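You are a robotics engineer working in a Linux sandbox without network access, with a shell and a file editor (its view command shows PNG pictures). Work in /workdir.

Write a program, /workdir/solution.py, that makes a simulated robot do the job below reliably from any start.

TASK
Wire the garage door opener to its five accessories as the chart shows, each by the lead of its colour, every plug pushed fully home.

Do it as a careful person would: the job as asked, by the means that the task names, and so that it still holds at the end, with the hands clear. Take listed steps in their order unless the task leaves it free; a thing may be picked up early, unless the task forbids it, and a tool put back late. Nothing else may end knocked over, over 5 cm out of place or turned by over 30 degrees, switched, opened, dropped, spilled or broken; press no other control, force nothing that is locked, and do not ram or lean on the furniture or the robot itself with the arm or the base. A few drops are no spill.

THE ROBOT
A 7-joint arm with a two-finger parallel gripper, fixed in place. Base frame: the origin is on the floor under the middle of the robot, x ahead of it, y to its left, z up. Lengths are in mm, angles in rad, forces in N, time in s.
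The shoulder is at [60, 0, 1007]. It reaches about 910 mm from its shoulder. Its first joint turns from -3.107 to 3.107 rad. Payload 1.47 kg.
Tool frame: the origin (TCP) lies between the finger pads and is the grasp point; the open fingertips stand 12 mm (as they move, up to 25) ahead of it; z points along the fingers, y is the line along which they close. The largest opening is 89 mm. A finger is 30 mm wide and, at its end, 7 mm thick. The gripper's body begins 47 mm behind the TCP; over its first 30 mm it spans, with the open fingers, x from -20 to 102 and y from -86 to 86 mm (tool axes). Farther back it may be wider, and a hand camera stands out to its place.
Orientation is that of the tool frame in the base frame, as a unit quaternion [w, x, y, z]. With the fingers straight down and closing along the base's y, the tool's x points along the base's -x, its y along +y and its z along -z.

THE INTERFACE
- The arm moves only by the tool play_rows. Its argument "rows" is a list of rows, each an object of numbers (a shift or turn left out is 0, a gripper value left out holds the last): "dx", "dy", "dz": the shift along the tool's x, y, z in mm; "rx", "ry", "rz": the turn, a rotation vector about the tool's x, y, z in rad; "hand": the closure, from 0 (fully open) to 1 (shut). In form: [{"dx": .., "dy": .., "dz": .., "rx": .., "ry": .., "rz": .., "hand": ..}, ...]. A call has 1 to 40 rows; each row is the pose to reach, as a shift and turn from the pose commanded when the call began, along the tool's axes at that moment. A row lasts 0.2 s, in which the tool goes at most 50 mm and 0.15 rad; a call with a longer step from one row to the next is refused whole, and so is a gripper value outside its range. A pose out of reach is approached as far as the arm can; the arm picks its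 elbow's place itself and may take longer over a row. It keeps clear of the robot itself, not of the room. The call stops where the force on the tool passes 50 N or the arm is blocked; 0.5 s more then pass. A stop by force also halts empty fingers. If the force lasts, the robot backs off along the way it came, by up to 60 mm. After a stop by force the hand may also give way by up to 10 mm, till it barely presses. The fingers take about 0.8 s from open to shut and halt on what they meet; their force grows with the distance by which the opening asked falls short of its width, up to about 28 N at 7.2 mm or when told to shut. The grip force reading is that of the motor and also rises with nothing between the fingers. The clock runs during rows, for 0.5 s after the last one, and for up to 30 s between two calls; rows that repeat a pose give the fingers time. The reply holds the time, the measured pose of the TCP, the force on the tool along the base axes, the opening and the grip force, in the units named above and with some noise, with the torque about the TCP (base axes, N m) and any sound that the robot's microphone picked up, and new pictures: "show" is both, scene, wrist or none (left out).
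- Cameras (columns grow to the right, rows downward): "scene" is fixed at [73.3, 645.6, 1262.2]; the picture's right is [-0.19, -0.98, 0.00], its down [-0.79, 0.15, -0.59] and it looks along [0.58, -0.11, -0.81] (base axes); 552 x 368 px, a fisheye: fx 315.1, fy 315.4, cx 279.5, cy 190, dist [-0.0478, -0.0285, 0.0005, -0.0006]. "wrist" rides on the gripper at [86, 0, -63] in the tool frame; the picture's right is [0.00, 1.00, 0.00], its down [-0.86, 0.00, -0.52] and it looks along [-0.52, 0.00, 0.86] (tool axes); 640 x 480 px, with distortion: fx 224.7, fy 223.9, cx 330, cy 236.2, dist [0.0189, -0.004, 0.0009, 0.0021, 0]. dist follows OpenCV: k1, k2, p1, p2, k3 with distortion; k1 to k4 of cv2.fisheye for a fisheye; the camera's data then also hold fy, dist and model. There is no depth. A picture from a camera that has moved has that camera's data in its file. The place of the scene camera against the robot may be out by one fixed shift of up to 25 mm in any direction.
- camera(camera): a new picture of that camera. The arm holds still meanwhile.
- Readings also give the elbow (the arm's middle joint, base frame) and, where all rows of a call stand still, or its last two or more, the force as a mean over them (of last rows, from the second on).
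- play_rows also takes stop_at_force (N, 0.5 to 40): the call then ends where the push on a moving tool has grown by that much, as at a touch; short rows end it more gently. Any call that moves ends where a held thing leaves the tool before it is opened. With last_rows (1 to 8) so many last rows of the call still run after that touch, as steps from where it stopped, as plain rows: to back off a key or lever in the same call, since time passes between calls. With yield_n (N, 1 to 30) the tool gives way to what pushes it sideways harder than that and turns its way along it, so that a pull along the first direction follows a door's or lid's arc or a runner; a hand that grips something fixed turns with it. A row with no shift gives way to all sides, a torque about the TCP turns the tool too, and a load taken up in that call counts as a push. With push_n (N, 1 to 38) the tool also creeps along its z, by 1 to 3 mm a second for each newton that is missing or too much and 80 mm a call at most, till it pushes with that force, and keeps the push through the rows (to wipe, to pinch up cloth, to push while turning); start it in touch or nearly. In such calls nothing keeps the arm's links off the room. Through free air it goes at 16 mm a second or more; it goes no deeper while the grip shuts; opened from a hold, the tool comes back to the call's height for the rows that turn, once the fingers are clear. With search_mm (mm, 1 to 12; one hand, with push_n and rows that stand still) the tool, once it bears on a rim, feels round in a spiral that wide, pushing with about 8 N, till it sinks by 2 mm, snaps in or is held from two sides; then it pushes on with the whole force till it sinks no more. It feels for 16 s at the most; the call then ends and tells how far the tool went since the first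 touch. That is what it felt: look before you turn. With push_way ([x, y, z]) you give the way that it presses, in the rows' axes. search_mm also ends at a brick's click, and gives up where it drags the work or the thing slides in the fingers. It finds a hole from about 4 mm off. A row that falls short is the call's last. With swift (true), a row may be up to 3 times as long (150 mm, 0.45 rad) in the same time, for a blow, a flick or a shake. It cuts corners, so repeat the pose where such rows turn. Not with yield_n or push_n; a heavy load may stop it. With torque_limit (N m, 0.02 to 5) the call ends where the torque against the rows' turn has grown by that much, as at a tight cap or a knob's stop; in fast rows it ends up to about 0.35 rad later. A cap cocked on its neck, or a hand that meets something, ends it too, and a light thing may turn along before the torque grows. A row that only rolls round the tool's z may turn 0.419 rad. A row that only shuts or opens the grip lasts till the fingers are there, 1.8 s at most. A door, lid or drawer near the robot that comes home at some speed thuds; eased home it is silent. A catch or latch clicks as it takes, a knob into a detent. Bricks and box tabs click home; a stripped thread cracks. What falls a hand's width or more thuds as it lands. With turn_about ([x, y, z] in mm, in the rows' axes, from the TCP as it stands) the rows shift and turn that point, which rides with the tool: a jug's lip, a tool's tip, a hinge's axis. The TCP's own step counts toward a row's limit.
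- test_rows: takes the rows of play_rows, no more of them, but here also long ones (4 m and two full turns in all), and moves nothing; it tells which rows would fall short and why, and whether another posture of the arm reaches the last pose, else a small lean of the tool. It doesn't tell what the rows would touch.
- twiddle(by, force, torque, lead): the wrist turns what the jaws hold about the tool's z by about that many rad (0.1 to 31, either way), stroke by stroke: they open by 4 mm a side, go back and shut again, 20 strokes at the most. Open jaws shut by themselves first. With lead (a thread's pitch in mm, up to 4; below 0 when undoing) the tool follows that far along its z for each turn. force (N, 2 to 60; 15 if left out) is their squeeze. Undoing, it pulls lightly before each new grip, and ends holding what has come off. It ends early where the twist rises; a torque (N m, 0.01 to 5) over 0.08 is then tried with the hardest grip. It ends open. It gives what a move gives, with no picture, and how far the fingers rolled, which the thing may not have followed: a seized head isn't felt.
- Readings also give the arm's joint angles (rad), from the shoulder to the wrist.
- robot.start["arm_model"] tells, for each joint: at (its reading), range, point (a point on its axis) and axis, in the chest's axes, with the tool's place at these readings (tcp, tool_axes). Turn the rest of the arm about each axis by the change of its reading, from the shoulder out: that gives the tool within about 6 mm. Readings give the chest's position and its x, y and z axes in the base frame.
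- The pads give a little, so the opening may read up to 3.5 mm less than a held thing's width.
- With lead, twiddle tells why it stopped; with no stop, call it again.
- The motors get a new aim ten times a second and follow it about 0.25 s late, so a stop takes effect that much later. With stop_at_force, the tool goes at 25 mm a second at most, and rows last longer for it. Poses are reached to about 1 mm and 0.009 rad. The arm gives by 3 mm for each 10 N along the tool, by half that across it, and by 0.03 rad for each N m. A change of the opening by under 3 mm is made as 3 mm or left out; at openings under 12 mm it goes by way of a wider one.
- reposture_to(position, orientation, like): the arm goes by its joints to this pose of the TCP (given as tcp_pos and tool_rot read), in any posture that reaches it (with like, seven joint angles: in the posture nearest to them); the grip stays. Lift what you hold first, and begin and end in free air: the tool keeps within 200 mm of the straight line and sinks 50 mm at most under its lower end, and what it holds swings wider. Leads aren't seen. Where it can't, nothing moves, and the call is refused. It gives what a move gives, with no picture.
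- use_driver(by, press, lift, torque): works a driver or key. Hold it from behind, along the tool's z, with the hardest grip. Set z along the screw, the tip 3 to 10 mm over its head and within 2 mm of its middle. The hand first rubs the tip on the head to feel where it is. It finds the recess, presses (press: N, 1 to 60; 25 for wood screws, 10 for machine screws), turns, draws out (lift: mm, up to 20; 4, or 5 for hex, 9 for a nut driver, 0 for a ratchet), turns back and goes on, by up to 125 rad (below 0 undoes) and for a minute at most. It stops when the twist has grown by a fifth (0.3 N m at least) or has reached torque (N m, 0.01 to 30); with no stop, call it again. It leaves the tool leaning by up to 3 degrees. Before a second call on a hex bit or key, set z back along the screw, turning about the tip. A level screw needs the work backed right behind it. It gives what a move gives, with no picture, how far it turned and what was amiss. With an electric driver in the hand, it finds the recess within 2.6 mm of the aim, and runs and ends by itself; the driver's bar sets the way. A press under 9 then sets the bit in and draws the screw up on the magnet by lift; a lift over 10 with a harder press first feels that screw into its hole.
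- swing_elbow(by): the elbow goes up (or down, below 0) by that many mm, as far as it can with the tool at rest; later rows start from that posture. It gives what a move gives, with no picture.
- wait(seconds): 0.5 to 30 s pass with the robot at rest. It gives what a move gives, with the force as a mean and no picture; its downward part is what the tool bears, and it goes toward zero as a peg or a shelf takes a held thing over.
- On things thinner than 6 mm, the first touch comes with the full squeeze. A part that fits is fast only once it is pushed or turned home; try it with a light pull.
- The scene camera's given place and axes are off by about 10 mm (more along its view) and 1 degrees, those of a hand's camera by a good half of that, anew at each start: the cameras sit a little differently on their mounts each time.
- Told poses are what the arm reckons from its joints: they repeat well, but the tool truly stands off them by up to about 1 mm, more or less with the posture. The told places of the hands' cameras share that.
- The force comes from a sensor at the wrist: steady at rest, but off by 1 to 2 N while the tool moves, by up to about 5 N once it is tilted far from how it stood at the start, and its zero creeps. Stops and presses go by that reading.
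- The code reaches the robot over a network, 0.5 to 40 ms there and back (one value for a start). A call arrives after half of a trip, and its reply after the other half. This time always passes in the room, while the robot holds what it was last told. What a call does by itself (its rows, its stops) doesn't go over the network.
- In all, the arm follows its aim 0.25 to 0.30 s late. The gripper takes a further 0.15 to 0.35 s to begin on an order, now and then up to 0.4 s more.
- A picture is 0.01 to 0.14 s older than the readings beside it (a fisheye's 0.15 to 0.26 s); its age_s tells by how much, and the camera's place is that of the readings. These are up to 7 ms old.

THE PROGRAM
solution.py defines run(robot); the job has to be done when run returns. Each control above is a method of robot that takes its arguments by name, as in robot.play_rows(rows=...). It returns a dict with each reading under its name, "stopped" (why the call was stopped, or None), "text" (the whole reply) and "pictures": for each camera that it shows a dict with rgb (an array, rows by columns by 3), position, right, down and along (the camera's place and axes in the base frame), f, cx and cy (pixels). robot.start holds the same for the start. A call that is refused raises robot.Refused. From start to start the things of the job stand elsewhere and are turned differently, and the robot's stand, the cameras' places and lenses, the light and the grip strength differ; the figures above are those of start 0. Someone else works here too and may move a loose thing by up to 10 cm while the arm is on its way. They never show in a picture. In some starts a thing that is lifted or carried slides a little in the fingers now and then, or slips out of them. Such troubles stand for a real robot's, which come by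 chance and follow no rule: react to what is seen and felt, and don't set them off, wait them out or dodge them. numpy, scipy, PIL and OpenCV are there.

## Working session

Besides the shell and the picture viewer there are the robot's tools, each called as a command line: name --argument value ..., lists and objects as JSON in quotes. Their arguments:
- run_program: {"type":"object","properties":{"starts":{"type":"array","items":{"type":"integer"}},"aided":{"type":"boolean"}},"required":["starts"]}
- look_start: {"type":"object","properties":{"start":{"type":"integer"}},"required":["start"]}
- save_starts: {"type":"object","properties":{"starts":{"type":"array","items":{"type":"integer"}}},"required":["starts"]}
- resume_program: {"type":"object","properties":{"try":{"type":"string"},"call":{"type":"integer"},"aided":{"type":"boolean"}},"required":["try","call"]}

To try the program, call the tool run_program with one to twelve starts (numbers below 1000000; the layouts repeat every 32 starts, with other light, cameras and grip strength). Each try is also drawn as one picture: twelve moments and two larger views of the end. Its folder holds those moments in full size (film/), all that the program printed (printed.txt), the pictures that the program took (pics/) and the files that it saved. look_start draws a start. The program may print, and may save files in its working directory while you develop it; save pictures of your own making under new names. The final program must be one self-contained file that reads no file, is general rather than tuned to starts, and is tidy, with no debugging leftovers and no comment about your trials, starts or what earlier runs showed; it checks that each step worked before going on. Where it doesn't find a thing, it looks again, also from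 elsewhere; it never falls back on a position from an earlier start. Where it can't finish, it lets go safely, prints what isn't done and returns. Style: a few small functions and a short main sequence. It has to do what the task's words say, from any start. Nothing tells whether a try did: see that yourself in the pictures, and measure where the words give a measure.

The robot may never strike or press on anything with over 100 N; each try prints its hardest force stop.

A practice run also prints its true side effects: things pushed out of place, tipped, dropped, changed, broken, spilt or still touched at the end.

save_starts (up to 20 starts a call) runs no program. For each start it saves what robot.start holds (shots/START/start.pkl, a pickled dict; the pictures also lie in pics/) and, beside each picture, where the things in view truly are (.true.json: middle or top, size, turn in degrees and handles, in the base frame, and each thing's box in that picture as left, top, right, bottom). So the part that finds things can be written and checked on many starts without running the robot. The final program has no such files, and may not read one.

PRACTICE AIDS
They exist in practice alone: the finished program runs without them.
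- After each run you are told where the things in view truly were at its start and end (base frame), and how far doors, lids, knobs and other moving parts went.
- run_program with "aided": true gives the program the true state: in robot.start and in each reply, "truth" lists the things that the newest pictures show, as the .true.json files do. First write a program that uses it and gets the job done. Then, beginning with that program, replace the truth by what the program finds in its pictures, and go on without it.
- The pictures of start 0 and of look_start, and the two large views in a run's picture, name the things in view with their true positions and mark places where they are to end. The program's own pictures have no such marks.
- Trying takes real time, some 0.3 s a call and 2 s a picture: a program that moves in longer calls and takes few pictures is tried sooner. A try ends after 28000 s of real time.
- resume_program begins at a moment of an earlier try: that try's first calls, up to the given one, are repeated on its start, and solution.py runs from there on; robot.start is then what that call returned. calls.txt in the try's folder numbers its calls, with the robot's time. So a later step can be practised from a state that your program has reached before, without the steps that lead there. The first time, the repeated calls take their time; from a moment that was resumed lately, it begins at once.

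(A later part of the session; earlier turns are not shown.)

View /workdir/view/m_scene0.png

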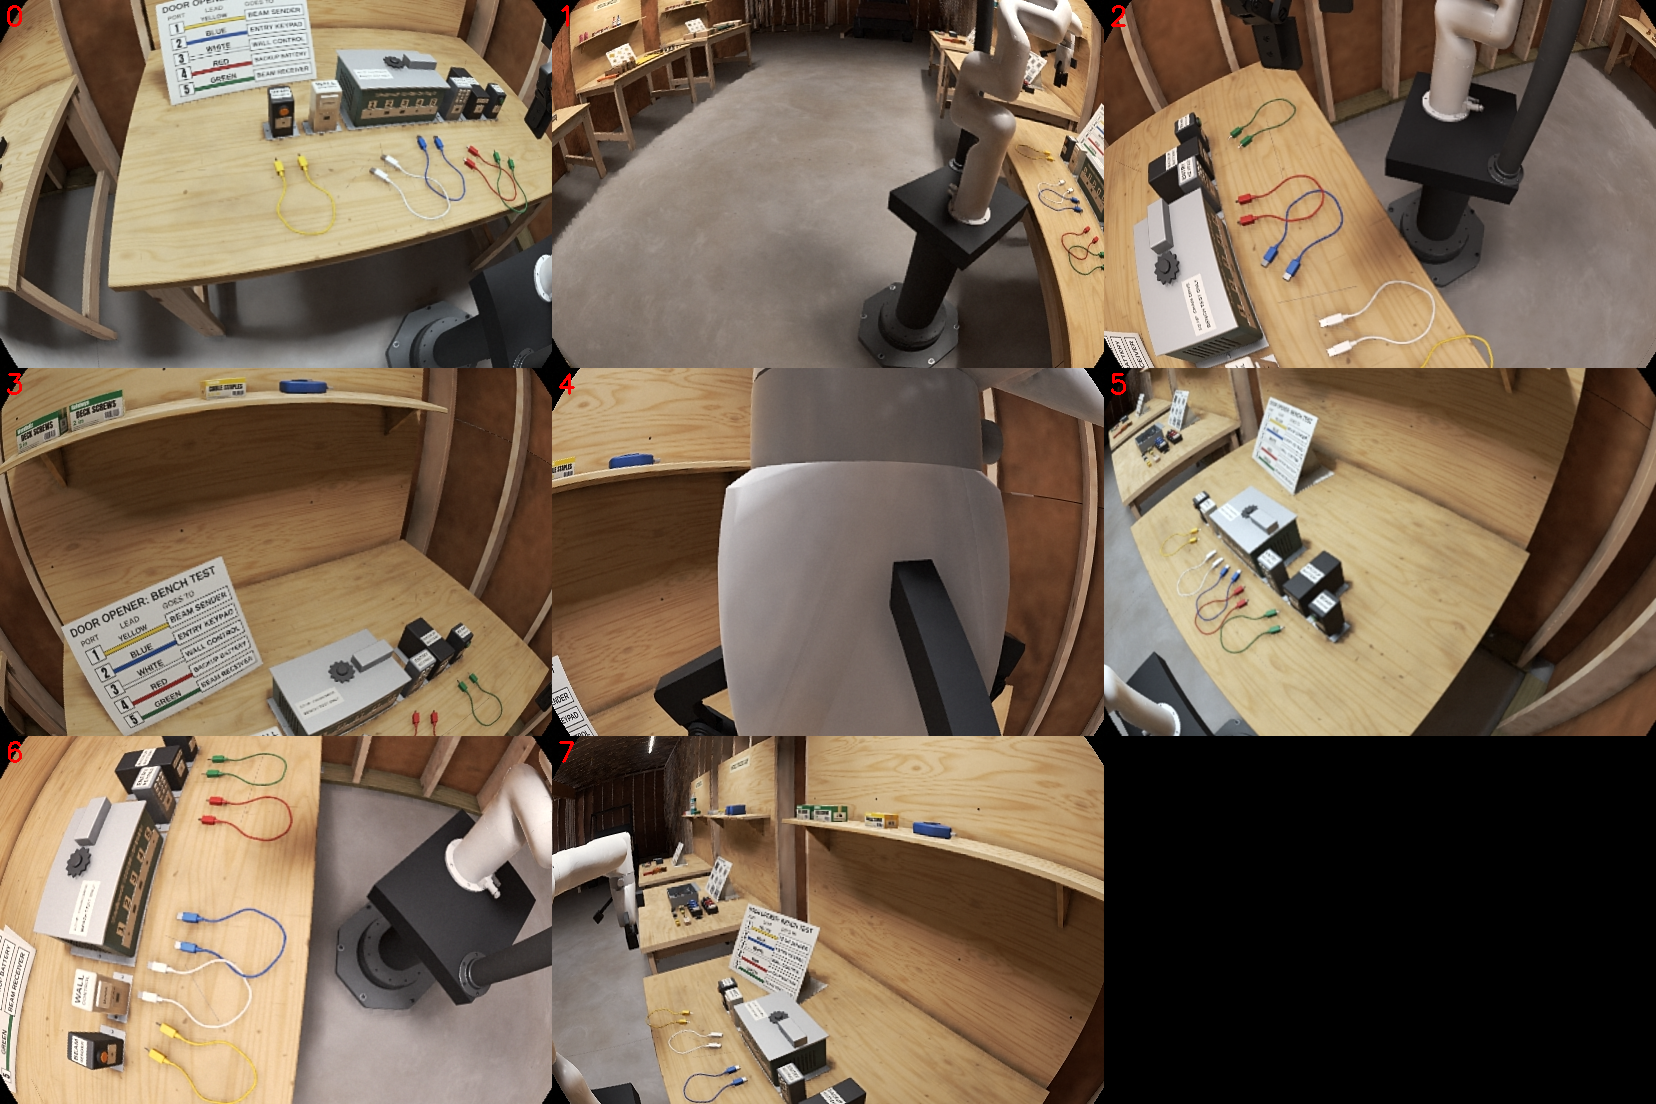

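View /workdir/view/m_wrist0.png

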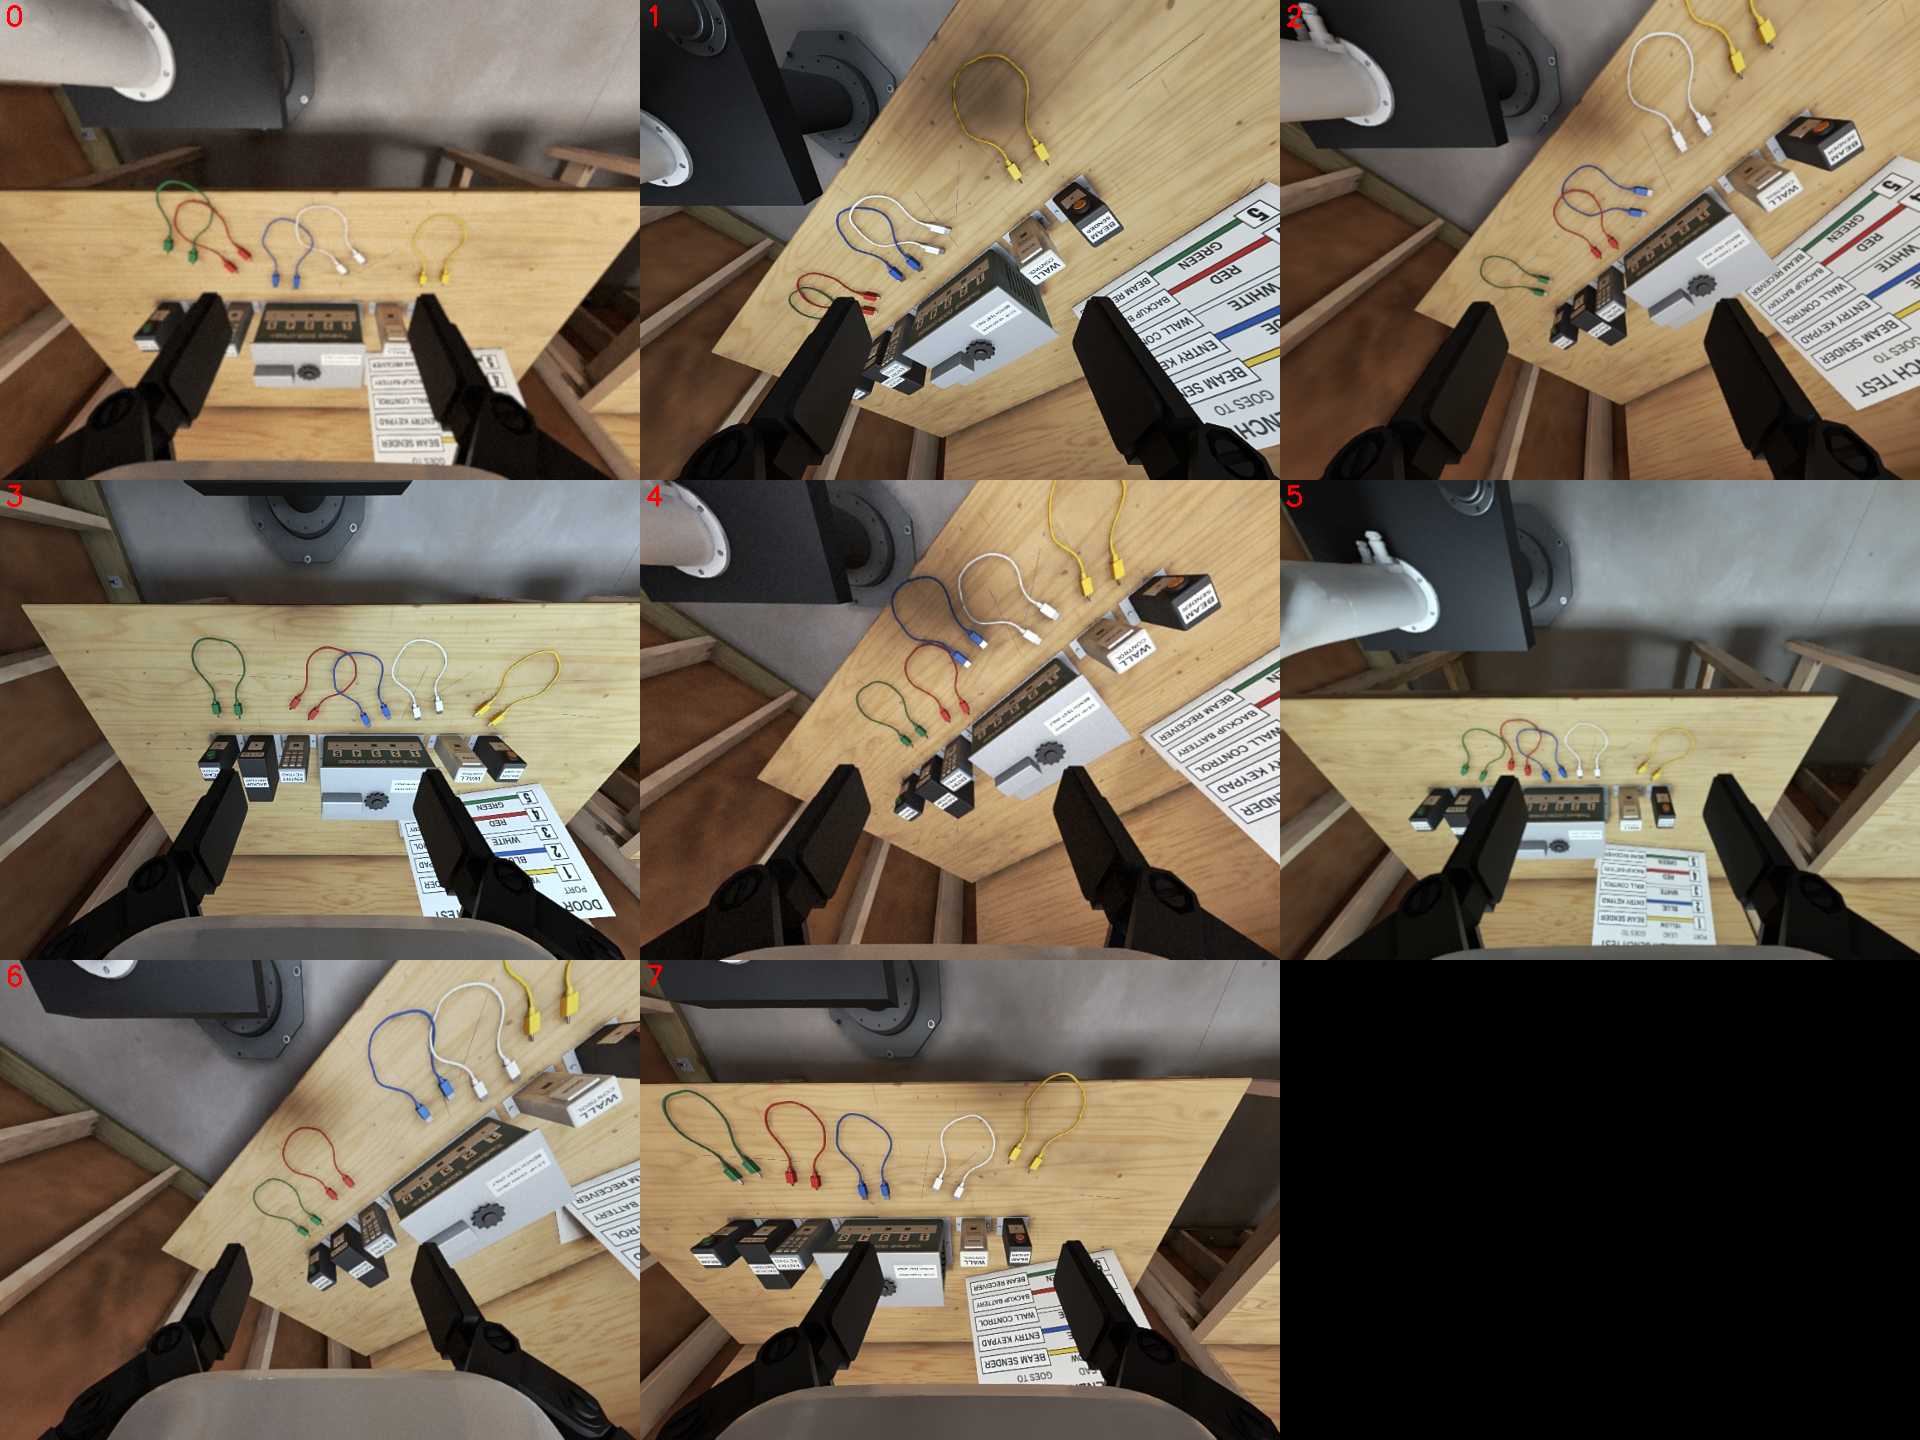

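View /workdir/view/m_scene1.png

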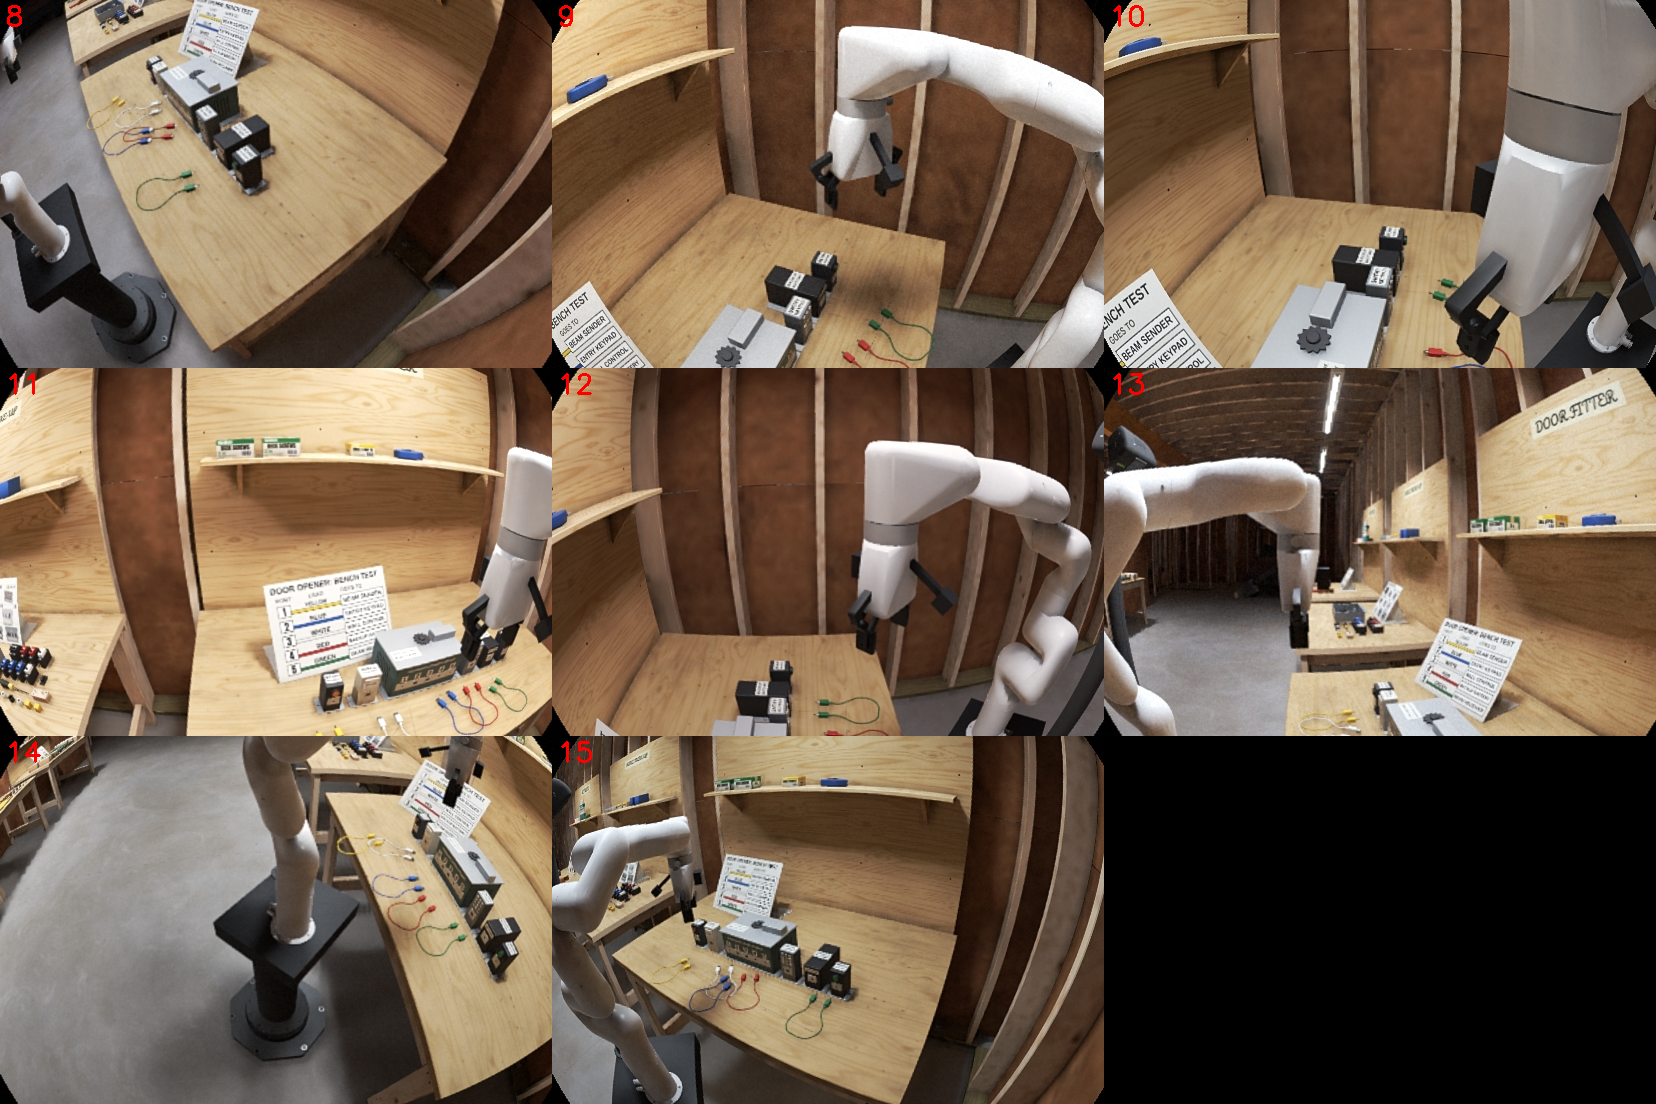

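View /workdir/view/m_wrist1.png

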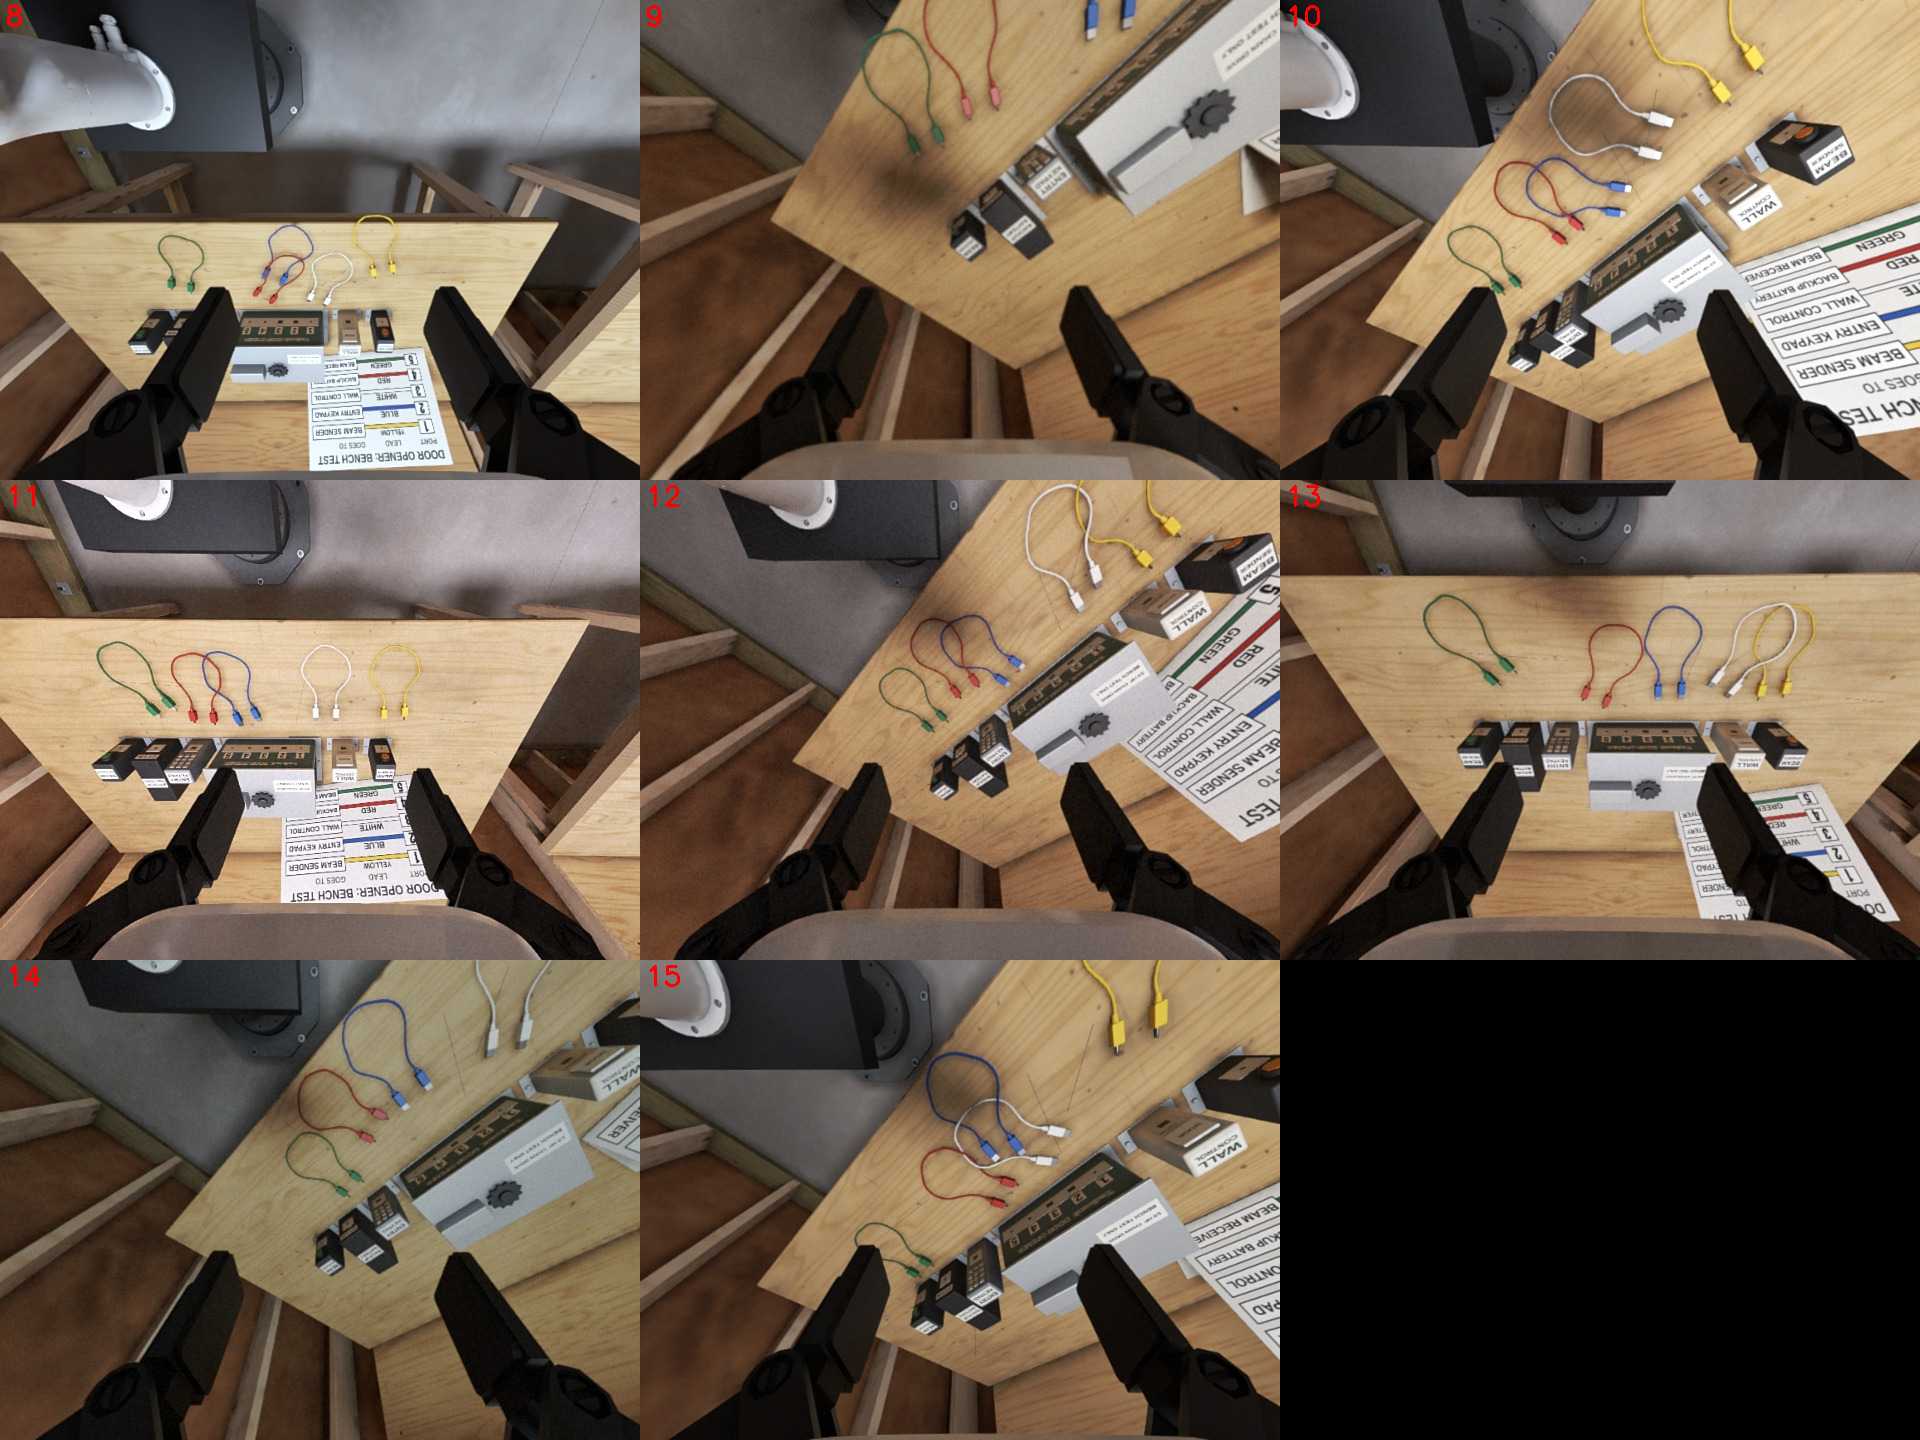

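View /workdir/view/m_wrist2.png

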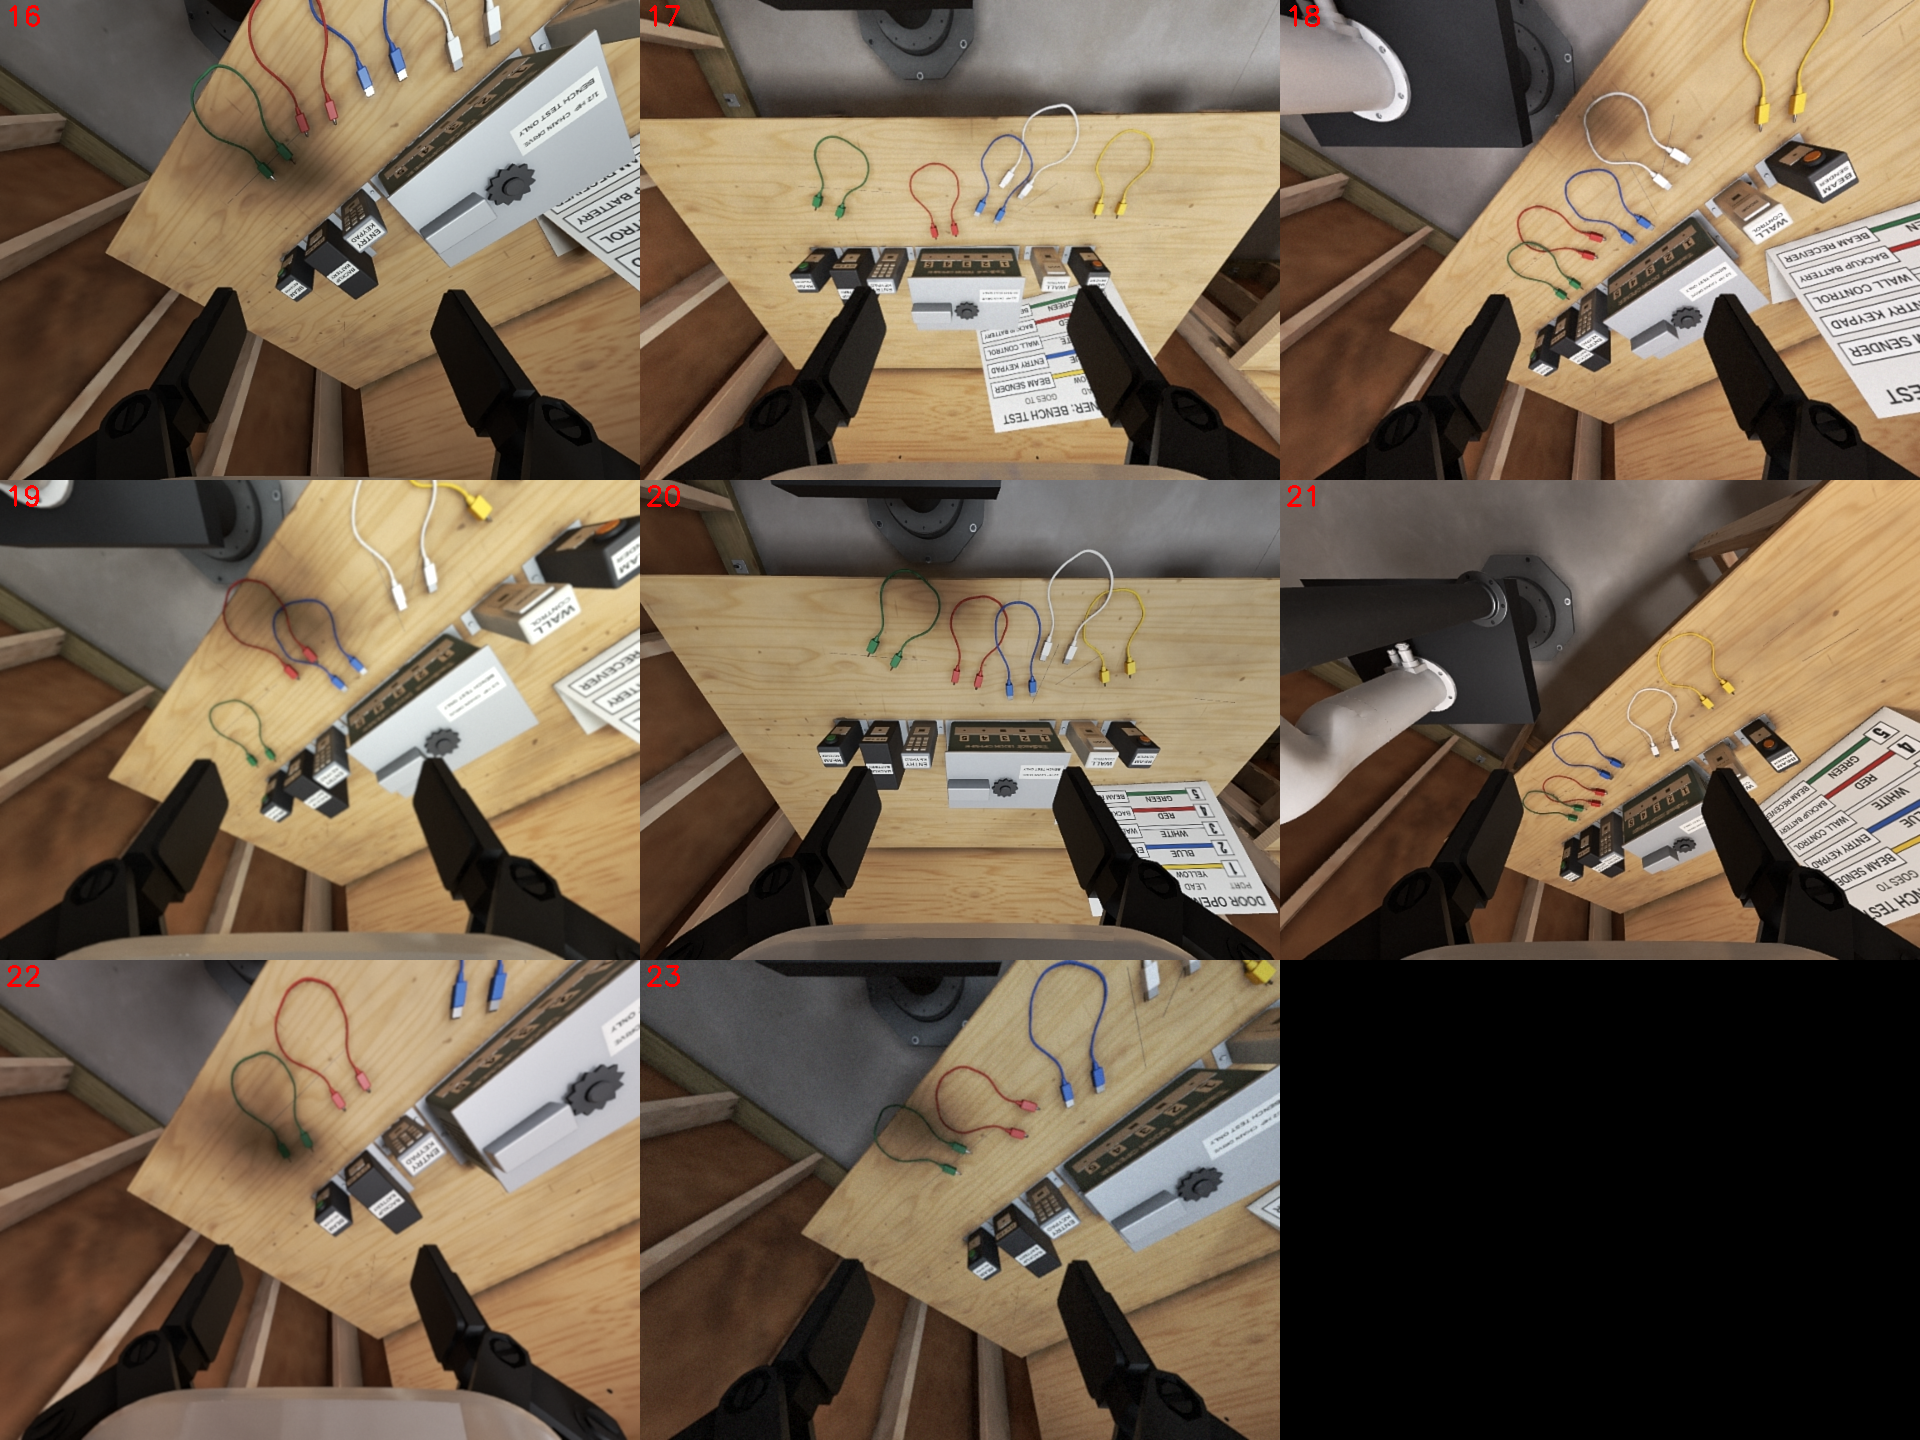

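View /workdir/view/m_wrist3.png

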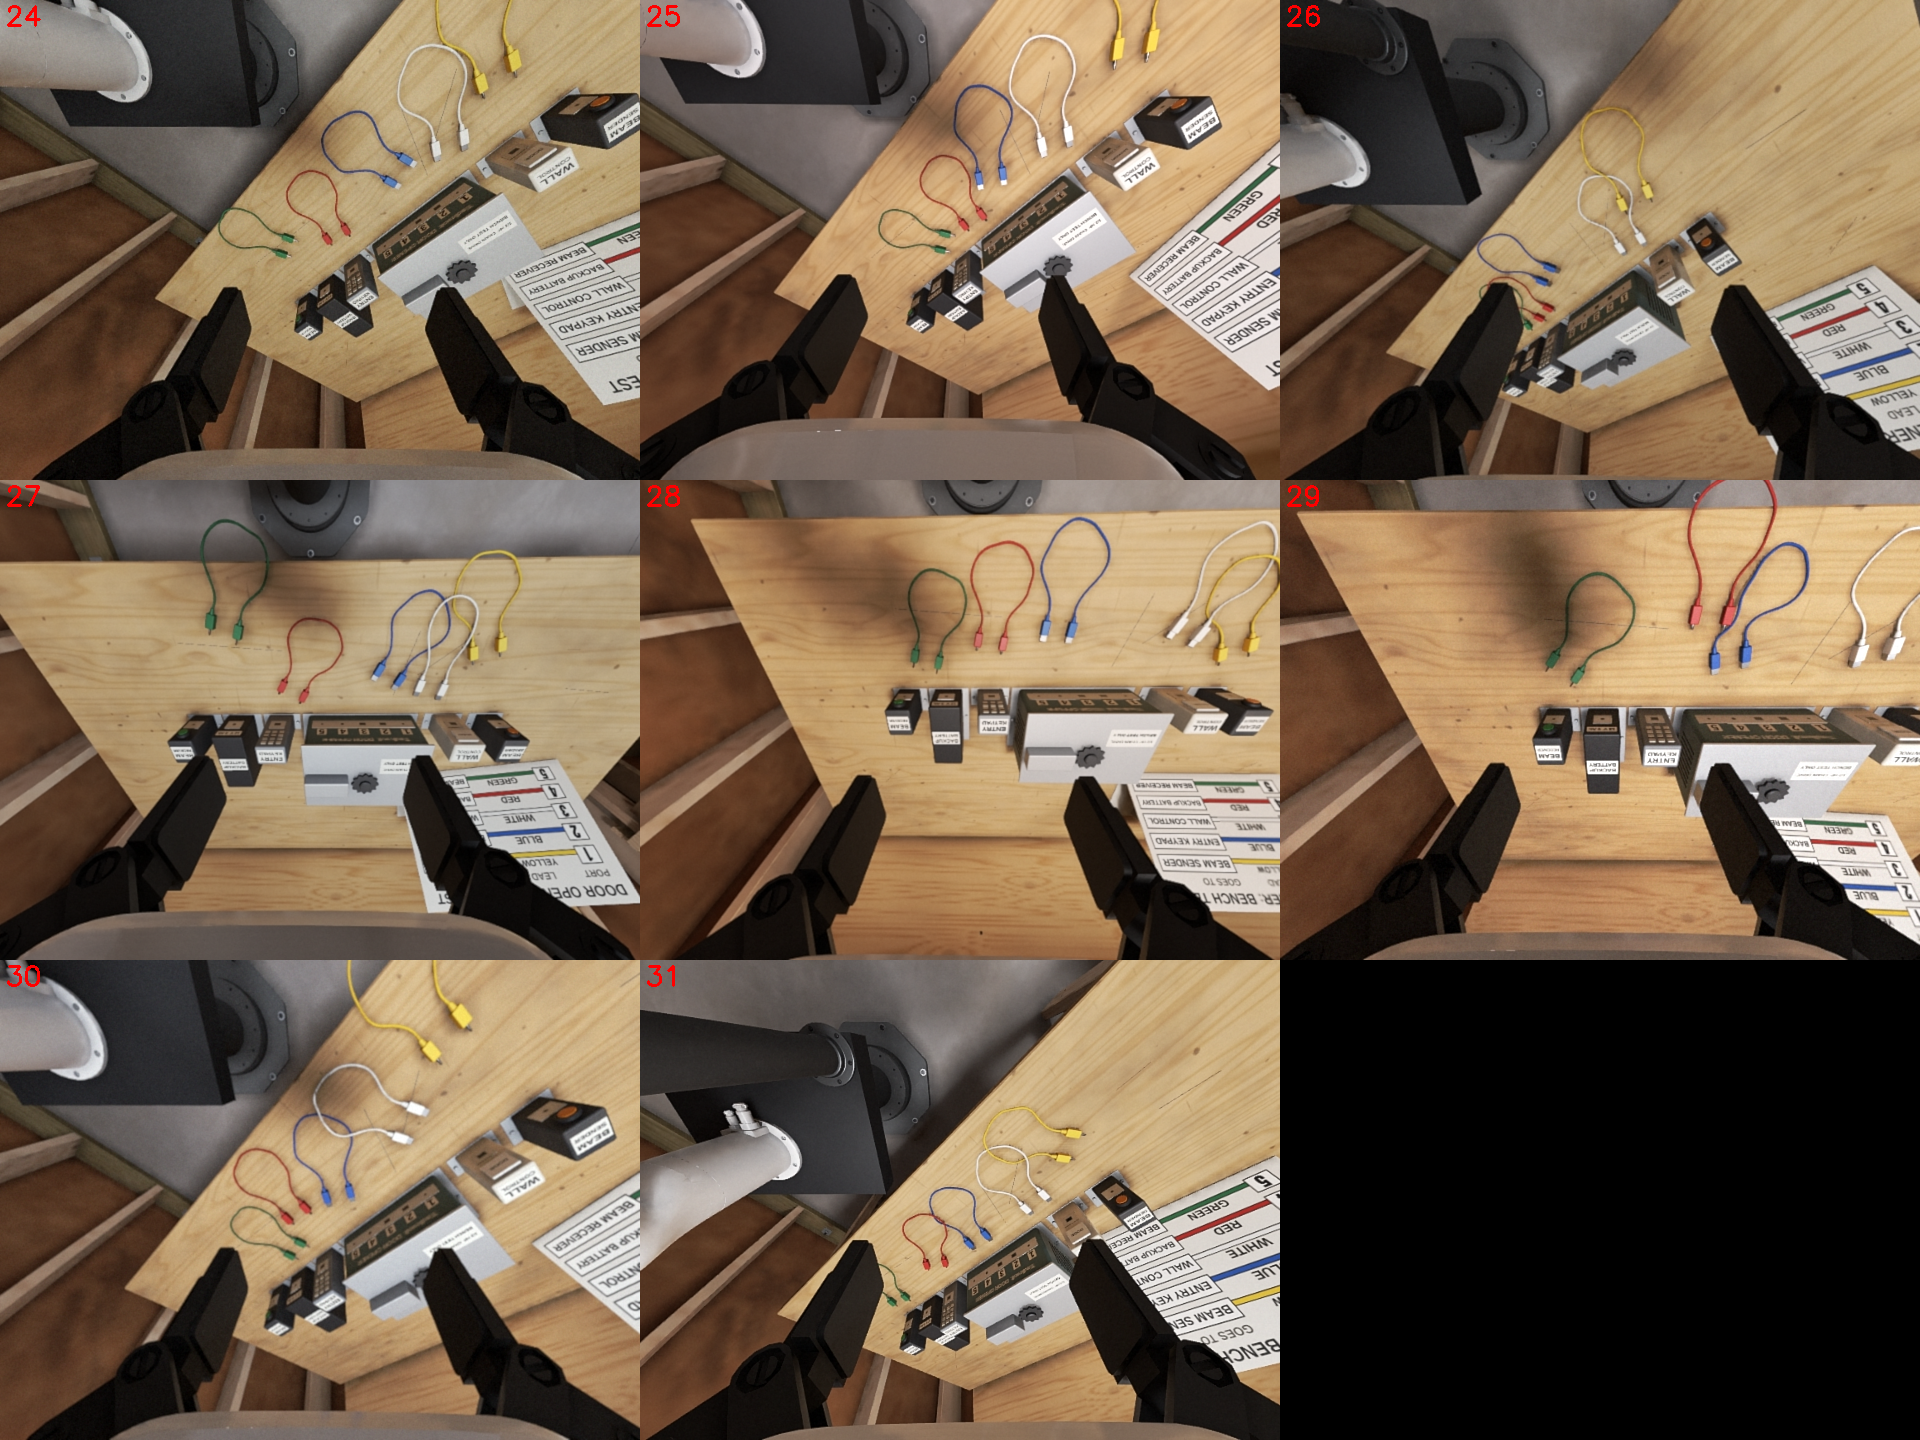

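```bash
cd /workdir && python3 - <<'E'
import json
for s in range(32):
    T={}
    for c in ('scene','wrist'):
        for t in json.load(open(f'shots/{s}/pics/000_{c}.true.json'))['things']:
            T[(t['name'],tuple(t['centre']))]=t
    print(s,' '.join(f"{t['name'][0]}({t['centre'][0]:.0f},{t['centre'][1]:.0f},{t['centre'][2]:.0f};{t['yaw']:.0f};{t['size'][2]:.0f})" for t in T.values() if 'plug' in t['name']), {t['name'] for t in T.values() if 'plug' not in t['name'] and 'lead' not in t['name']} or '')
E
```

```text
0 y(500,525,747;-85;52) y(495,577,747;-85;52) b(510,215,747;-96;51) b(504,163,747;-97;51) w(466,327,747;-51;51) w(434,367,747;-51;51) r(427,101,747;-55;48) r(465,60,747;-56;48) g(436,-21,748;-109;52) g(404,-67,747;-112;52) 
1 y(97,605,747;-53;52) y(66,647,747;-53;52) b(296,406,748;-54;51) b(326,363,747;-55;51) w(258,452,747;-17;51) w(208,467,747;-17;51) r(395,290,747;-18;48) r(445,274,747;-18;48) g(498,234,748;-48;52) g(529,193,747;-50;52) 
2 y(37,647,747;-54;52) y(0,681,747;-47;52) b(253,506,747;-11;51) b(304,496,747;-11;51) w(152,570,747;-54;51) w(125,612,747;-48;51) r(385,444,748;-56;48) r(415,401,747;-57;48) g(503,256,747;-23;52) g(551,235,747;-23;52) 
3 y(556,455,747;-123;52) y(584,498,747;-123;52) b(562,228,747;-62;51) b(585,181,747;-63;51) w(563,302,747;-69;51) w(545,350,747;-69;51) r(569,51,747;-126;48) r(538,9,747;-126;48) g(558,-130,747;-93;52) g(556,-182,747;-93;52) 
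4 y(132,671,747;-61;52) y(107,716,747;-61;52) b(221,477,747;-38;51) b(262,445,747;-38;51) w(215,584,747;-29;51) w(170,609,747;-29;51) r(377,453,747;-63;48) r(400,406,747;-64;48) g(449,343,747;-53;52) g(480,302,747;-53;52) 
5 y(508,488,747;-123;52) y(536,532,747;-123;52) b(519,253,747;-72;51) b(535,204,747;-72;51) w(520,305,747;-89;51) w(519,357,747;-89;51) r(512,152,748;-97;48) r(491,108,747;-103;48) g(534,15,747;-119;52) g(508,-31,747;-119;52) 
6 y(185,663,747;-63;52) y(161,709,747;-63;52) b(278,549,747;-49;51) b(320,516,747;-45;51) w(281,611,747;-48;51) w(250,657,747;-46;51) r(473,375,747;-50;48) r(506,335,747;-50;48) g(587,296,747;-45;52) g(624,259,747;-45;52) 
7 y(416,436,747;-116;52) y(438,483,747;-116;52) b(503,145,747;-90;51) b(503,93,747;-90;51) w(485,269,747;-115;51) w(506,316,747;-115;51) r(478,-7,747;-103;48) r(467,-58,747;-103;48) g(444,-133,747;-70;52) g(461,-182,747;-70;52) 
8 y(478,466,747;-73;52) y(463,516,747;-73;52) b(505,216,747;-118;51) b(481,170,747;-118;51) w(569,290,747;-111;51) w(588,338,747;-111;51) r(583,176,747;-125;48) r(553,134,747;-125;48) g(535,-53,747;-107;52) g(520,-102,747;-107;52) 
9 y(20,492,747;-64;52) b(271,477,747;-77;51) b(282,426,747;-77;51) w(147,542,747;-78;51) w(136,593,747;-78;51) r(380,287,747;-73;48) r(395,237,747;-73;48) g(442,183,747;-69;52) g(460,134,747;-69;52) 
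10 y(80,606,747;-40;52) y(40,639,747;-40;52) b(226,457,747;-8;51) b(277,450,747;-8;51) w(165,504,747;-13;51) w(115,516,747;-13;51) r(304,373,747;-46;48) r(339,336,747;-46;48) g(464,220,747;-64;52) g(486,173,747;-64;52) 
11 y(503,454,747;-83;52) y(496,505,747;-83;52) b(503,123,747;-74;51) b(518,73,748;-77;51) w(499,278,747;-91;51) w(500,330,747;-91;51) r(515,11,747;-96;48) r(510,-41,747;-96;48) g(474,-89,747;-65;52) g(495,-136,747;-65;52) 
12 y(172,585,747;-33;52) y(129,612,747;-32;52) b(356,376,747;-33;51) b(400,348,747;-34;51) w(236,482,747;-50;51) w(194,505,748;-57;51) r(399,283,748;-57;48) r(430,238,747;-57;48) g(500,200,747;-51;52) g(533,160,747;-51;52) 
13 y(501,454,747;-84;52) y(494,506,747;-82;52) b(496,278,747;-84;51) b(501,227,747;-85;51) w(468,349,747;-116;51) w(495,393,748;-118;51) r(526,110,747;-113;48) r(505,63,747;-114;48) g(442,-101,747;-53;52) g(473,-143,747;-54;52) 
14 b(265,446,747;-45;51) b(302,409,747;-45;51) w(206,551,747;-76;51) w(193,601,747;-76;51) r(329,371,747;-24;48) r(376,350,747;-24;48) g(472,334,747;-36;52) g(514,304,747;-36;52) 
15 y(125,578,747;-67;52) y(104,626,747;-67;52) b(278,455,748;-50;51) b(288,408,747;-48;51) w(308,509,747;-7;51) w(255,521,747;-12;51) r(352,447,747;-19;48) r(400,430,747;-21;48) g(569,266,747;-42;52) g(607,231,747;-42;52) 
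16 b(261,409,747;-60;51) b(282,362,747;-61;51) w(249,489,747;-59;51) w(219,532,747;-62;51) r(323,310,747;-70;48) r(342,261,747;-70;48) g(392,228,747;-50;52) g(425,188,747;-50;52) 
17 y(526,511,747;-90;52) y(527,563,747;-90;52) b(540,280,747;-115;51) b(519,233,747;-115;51) w(448,291,747;-122;51) w(476,335,747;-122;51) r(579,169,747;-82;48) r(585,118,747;-83;48) g(529,-103,747;-121;52) g(503,-148,747;-121;52) 
18 y(112,614,747;-75;52) y(98,664,747;-75;52) b(307,441,747;-36;51) b(344,409,747;-41;51) w(218,464,747;-36;51) w(173,490,747;-27;51) r(343,340,747;-19;48) r(391,321,747;-20;48) g(479,286,747;-45;52) g(514,249,747;-47;52) 
19 y(128,612,747;-31;52) y(84,640,747;-33;52) b(351,453,747;-44;51) b(389,417,747;-44;51) w(233,514,747;-61;51) w(206,560,747;-65;51) r(330,362,747;-48;48) r(365,323,747;-49;48) g(580,253,747;-67;52) g(600,205,747;-67;52) 
20 y(465,469,747;-68;52) y(446,517,747;-68;52) b(490,314,747;-81;51) b(499,263,747;-81;51) w(405,329,747;-99;51) w(412,380,748;-99;51) r(476,191,747;-102;48) r(464,140,747;-103;48) g(432,13,747;-125;52) g(402,-30,747;-125;52) 
21 y(106,619,747;-43;52) y(68,654,747;-43;52) b(287,415,747;-34;51) b(330,386,747;-34;51) w(241,514,747;-68;51) w(222,562,747;-68;51) r(401,369,747;-16;48) r(451,355,747;-15;48) g(472,302,748;-20;52) g(521,280,747;-24;52) 
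22 y(106,605,747;-84;52) y(100,657,747;-84;52) b(287,469,747;-82;51) b(295,417,747;-82;51) w(202,555,747;-29;51) w(156,580,747;-29;51) r(402,288,747;-54;48) r(433,246,747;-54;48) g(507,187,747;-64;52) g(530,140,747;-64;52) 
23 y(179,572,747;-25;52) y(132,595,747;-25;52) b(307,388,747;-64;51) b(330,341,747;-64;51) w(183,423,747;-59;51) w(157,467,747;-59;51) r(350,277,747;-16;48) r(400,262,747;-16;48) g(430,152,747;-25;52) g(477,131,747;-25;52) 
24 y(99,624,747;-54;52) y(69,667,747;-54;52) b(222,519,747;-28;51) b(269,495,747;-28;51) w(203,573,747;-67;51) w(183,621,747;-67;51) r(385,403,747;-60;48) r(411,358,747;-60;48) g(410,264,747;-24;52) g(458,243,747;-24;52) 
25 y(85,649,747;-79;52) y(76,700,747;-79;52) b(291,477,747;-78;51) b(302,426,747;-78;51) w(232,550,747;-68;51) w(213,599,747;-68;51) r(387,434,747;-56;48) r(416,391,747;-56;48) g(443,346,747;-17;52) g(493,331,747;-17;52) 
26 y(155,540,748;-66;52) y(128,589,747;-64;52) b(323,370,747;-30;51) b(368,344,747;-31;51) w(262,538,747;-59;51) w(235,583,747;-59;51) r(465,345,747;-38;48) r(506,314,747;-38;48) g(542,277,748;-75;52) g(547,225,747;-72;52) 
27 y(440,369,747;-71;52) y(424,418,747;-71;52) b(497,229,747;-116;51) b(474,182,747;-116;51) w(511,275,747;-101;51) w(520,326,747;-101;51) r(534,18,747;-118;48) r(509,-28,747;-119;48) g(396,-102,747;-112;52) g(377,-150,747;-112;52) 
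28 y(511,478,747;-68;52) y(492,527,747;-69;52) b(459,166,747;-94;51) b(455,114,747;-94;51) w(453,366,747;-109;51) w(470,416,748;-109;51) r(483,33,747;-99;48) r(475,-19,747;-99;48) g(524,-104,747;-106;52) g(509,-154,747;-106;52) 
29 y(391,393,747;-112;52) y(411,441,747;-112;52) b(477,115,747;-77;51) b(489,64,747;-77;51) w(477,307,747;-76;51) w(464,357,747;-76;51) r(413,67,747;-92;48) r(411,15,747;-92;48) g(516,-185,747;-126;52) g(485,-227,747;-126;52) 
30 y(87,557,747;-38;52) y(46,589,747;-38;52) b(332,445,747;-74;51) b(346,395,747;-74;51) w(217,531,748;-17;51) w(167,548,747;-19;51) r(372,348,747;-54;48) r(402,306,747;-54;48) g(477,332,747;-35;52) g(519,301,747;-36;52) 
31 y(73,600,747;-9;52) y(22,608,747;-9;52) b(279,449,747;-54;51) b(310,407,747;-55;51) w(199,539,747;-44;51) w(161,574,747;-43;51) r(378,339,747;-80;48) r(387,288,747;-80;48) g(531,211,747;-61;52) g(556,165,747;-61;52) 
```

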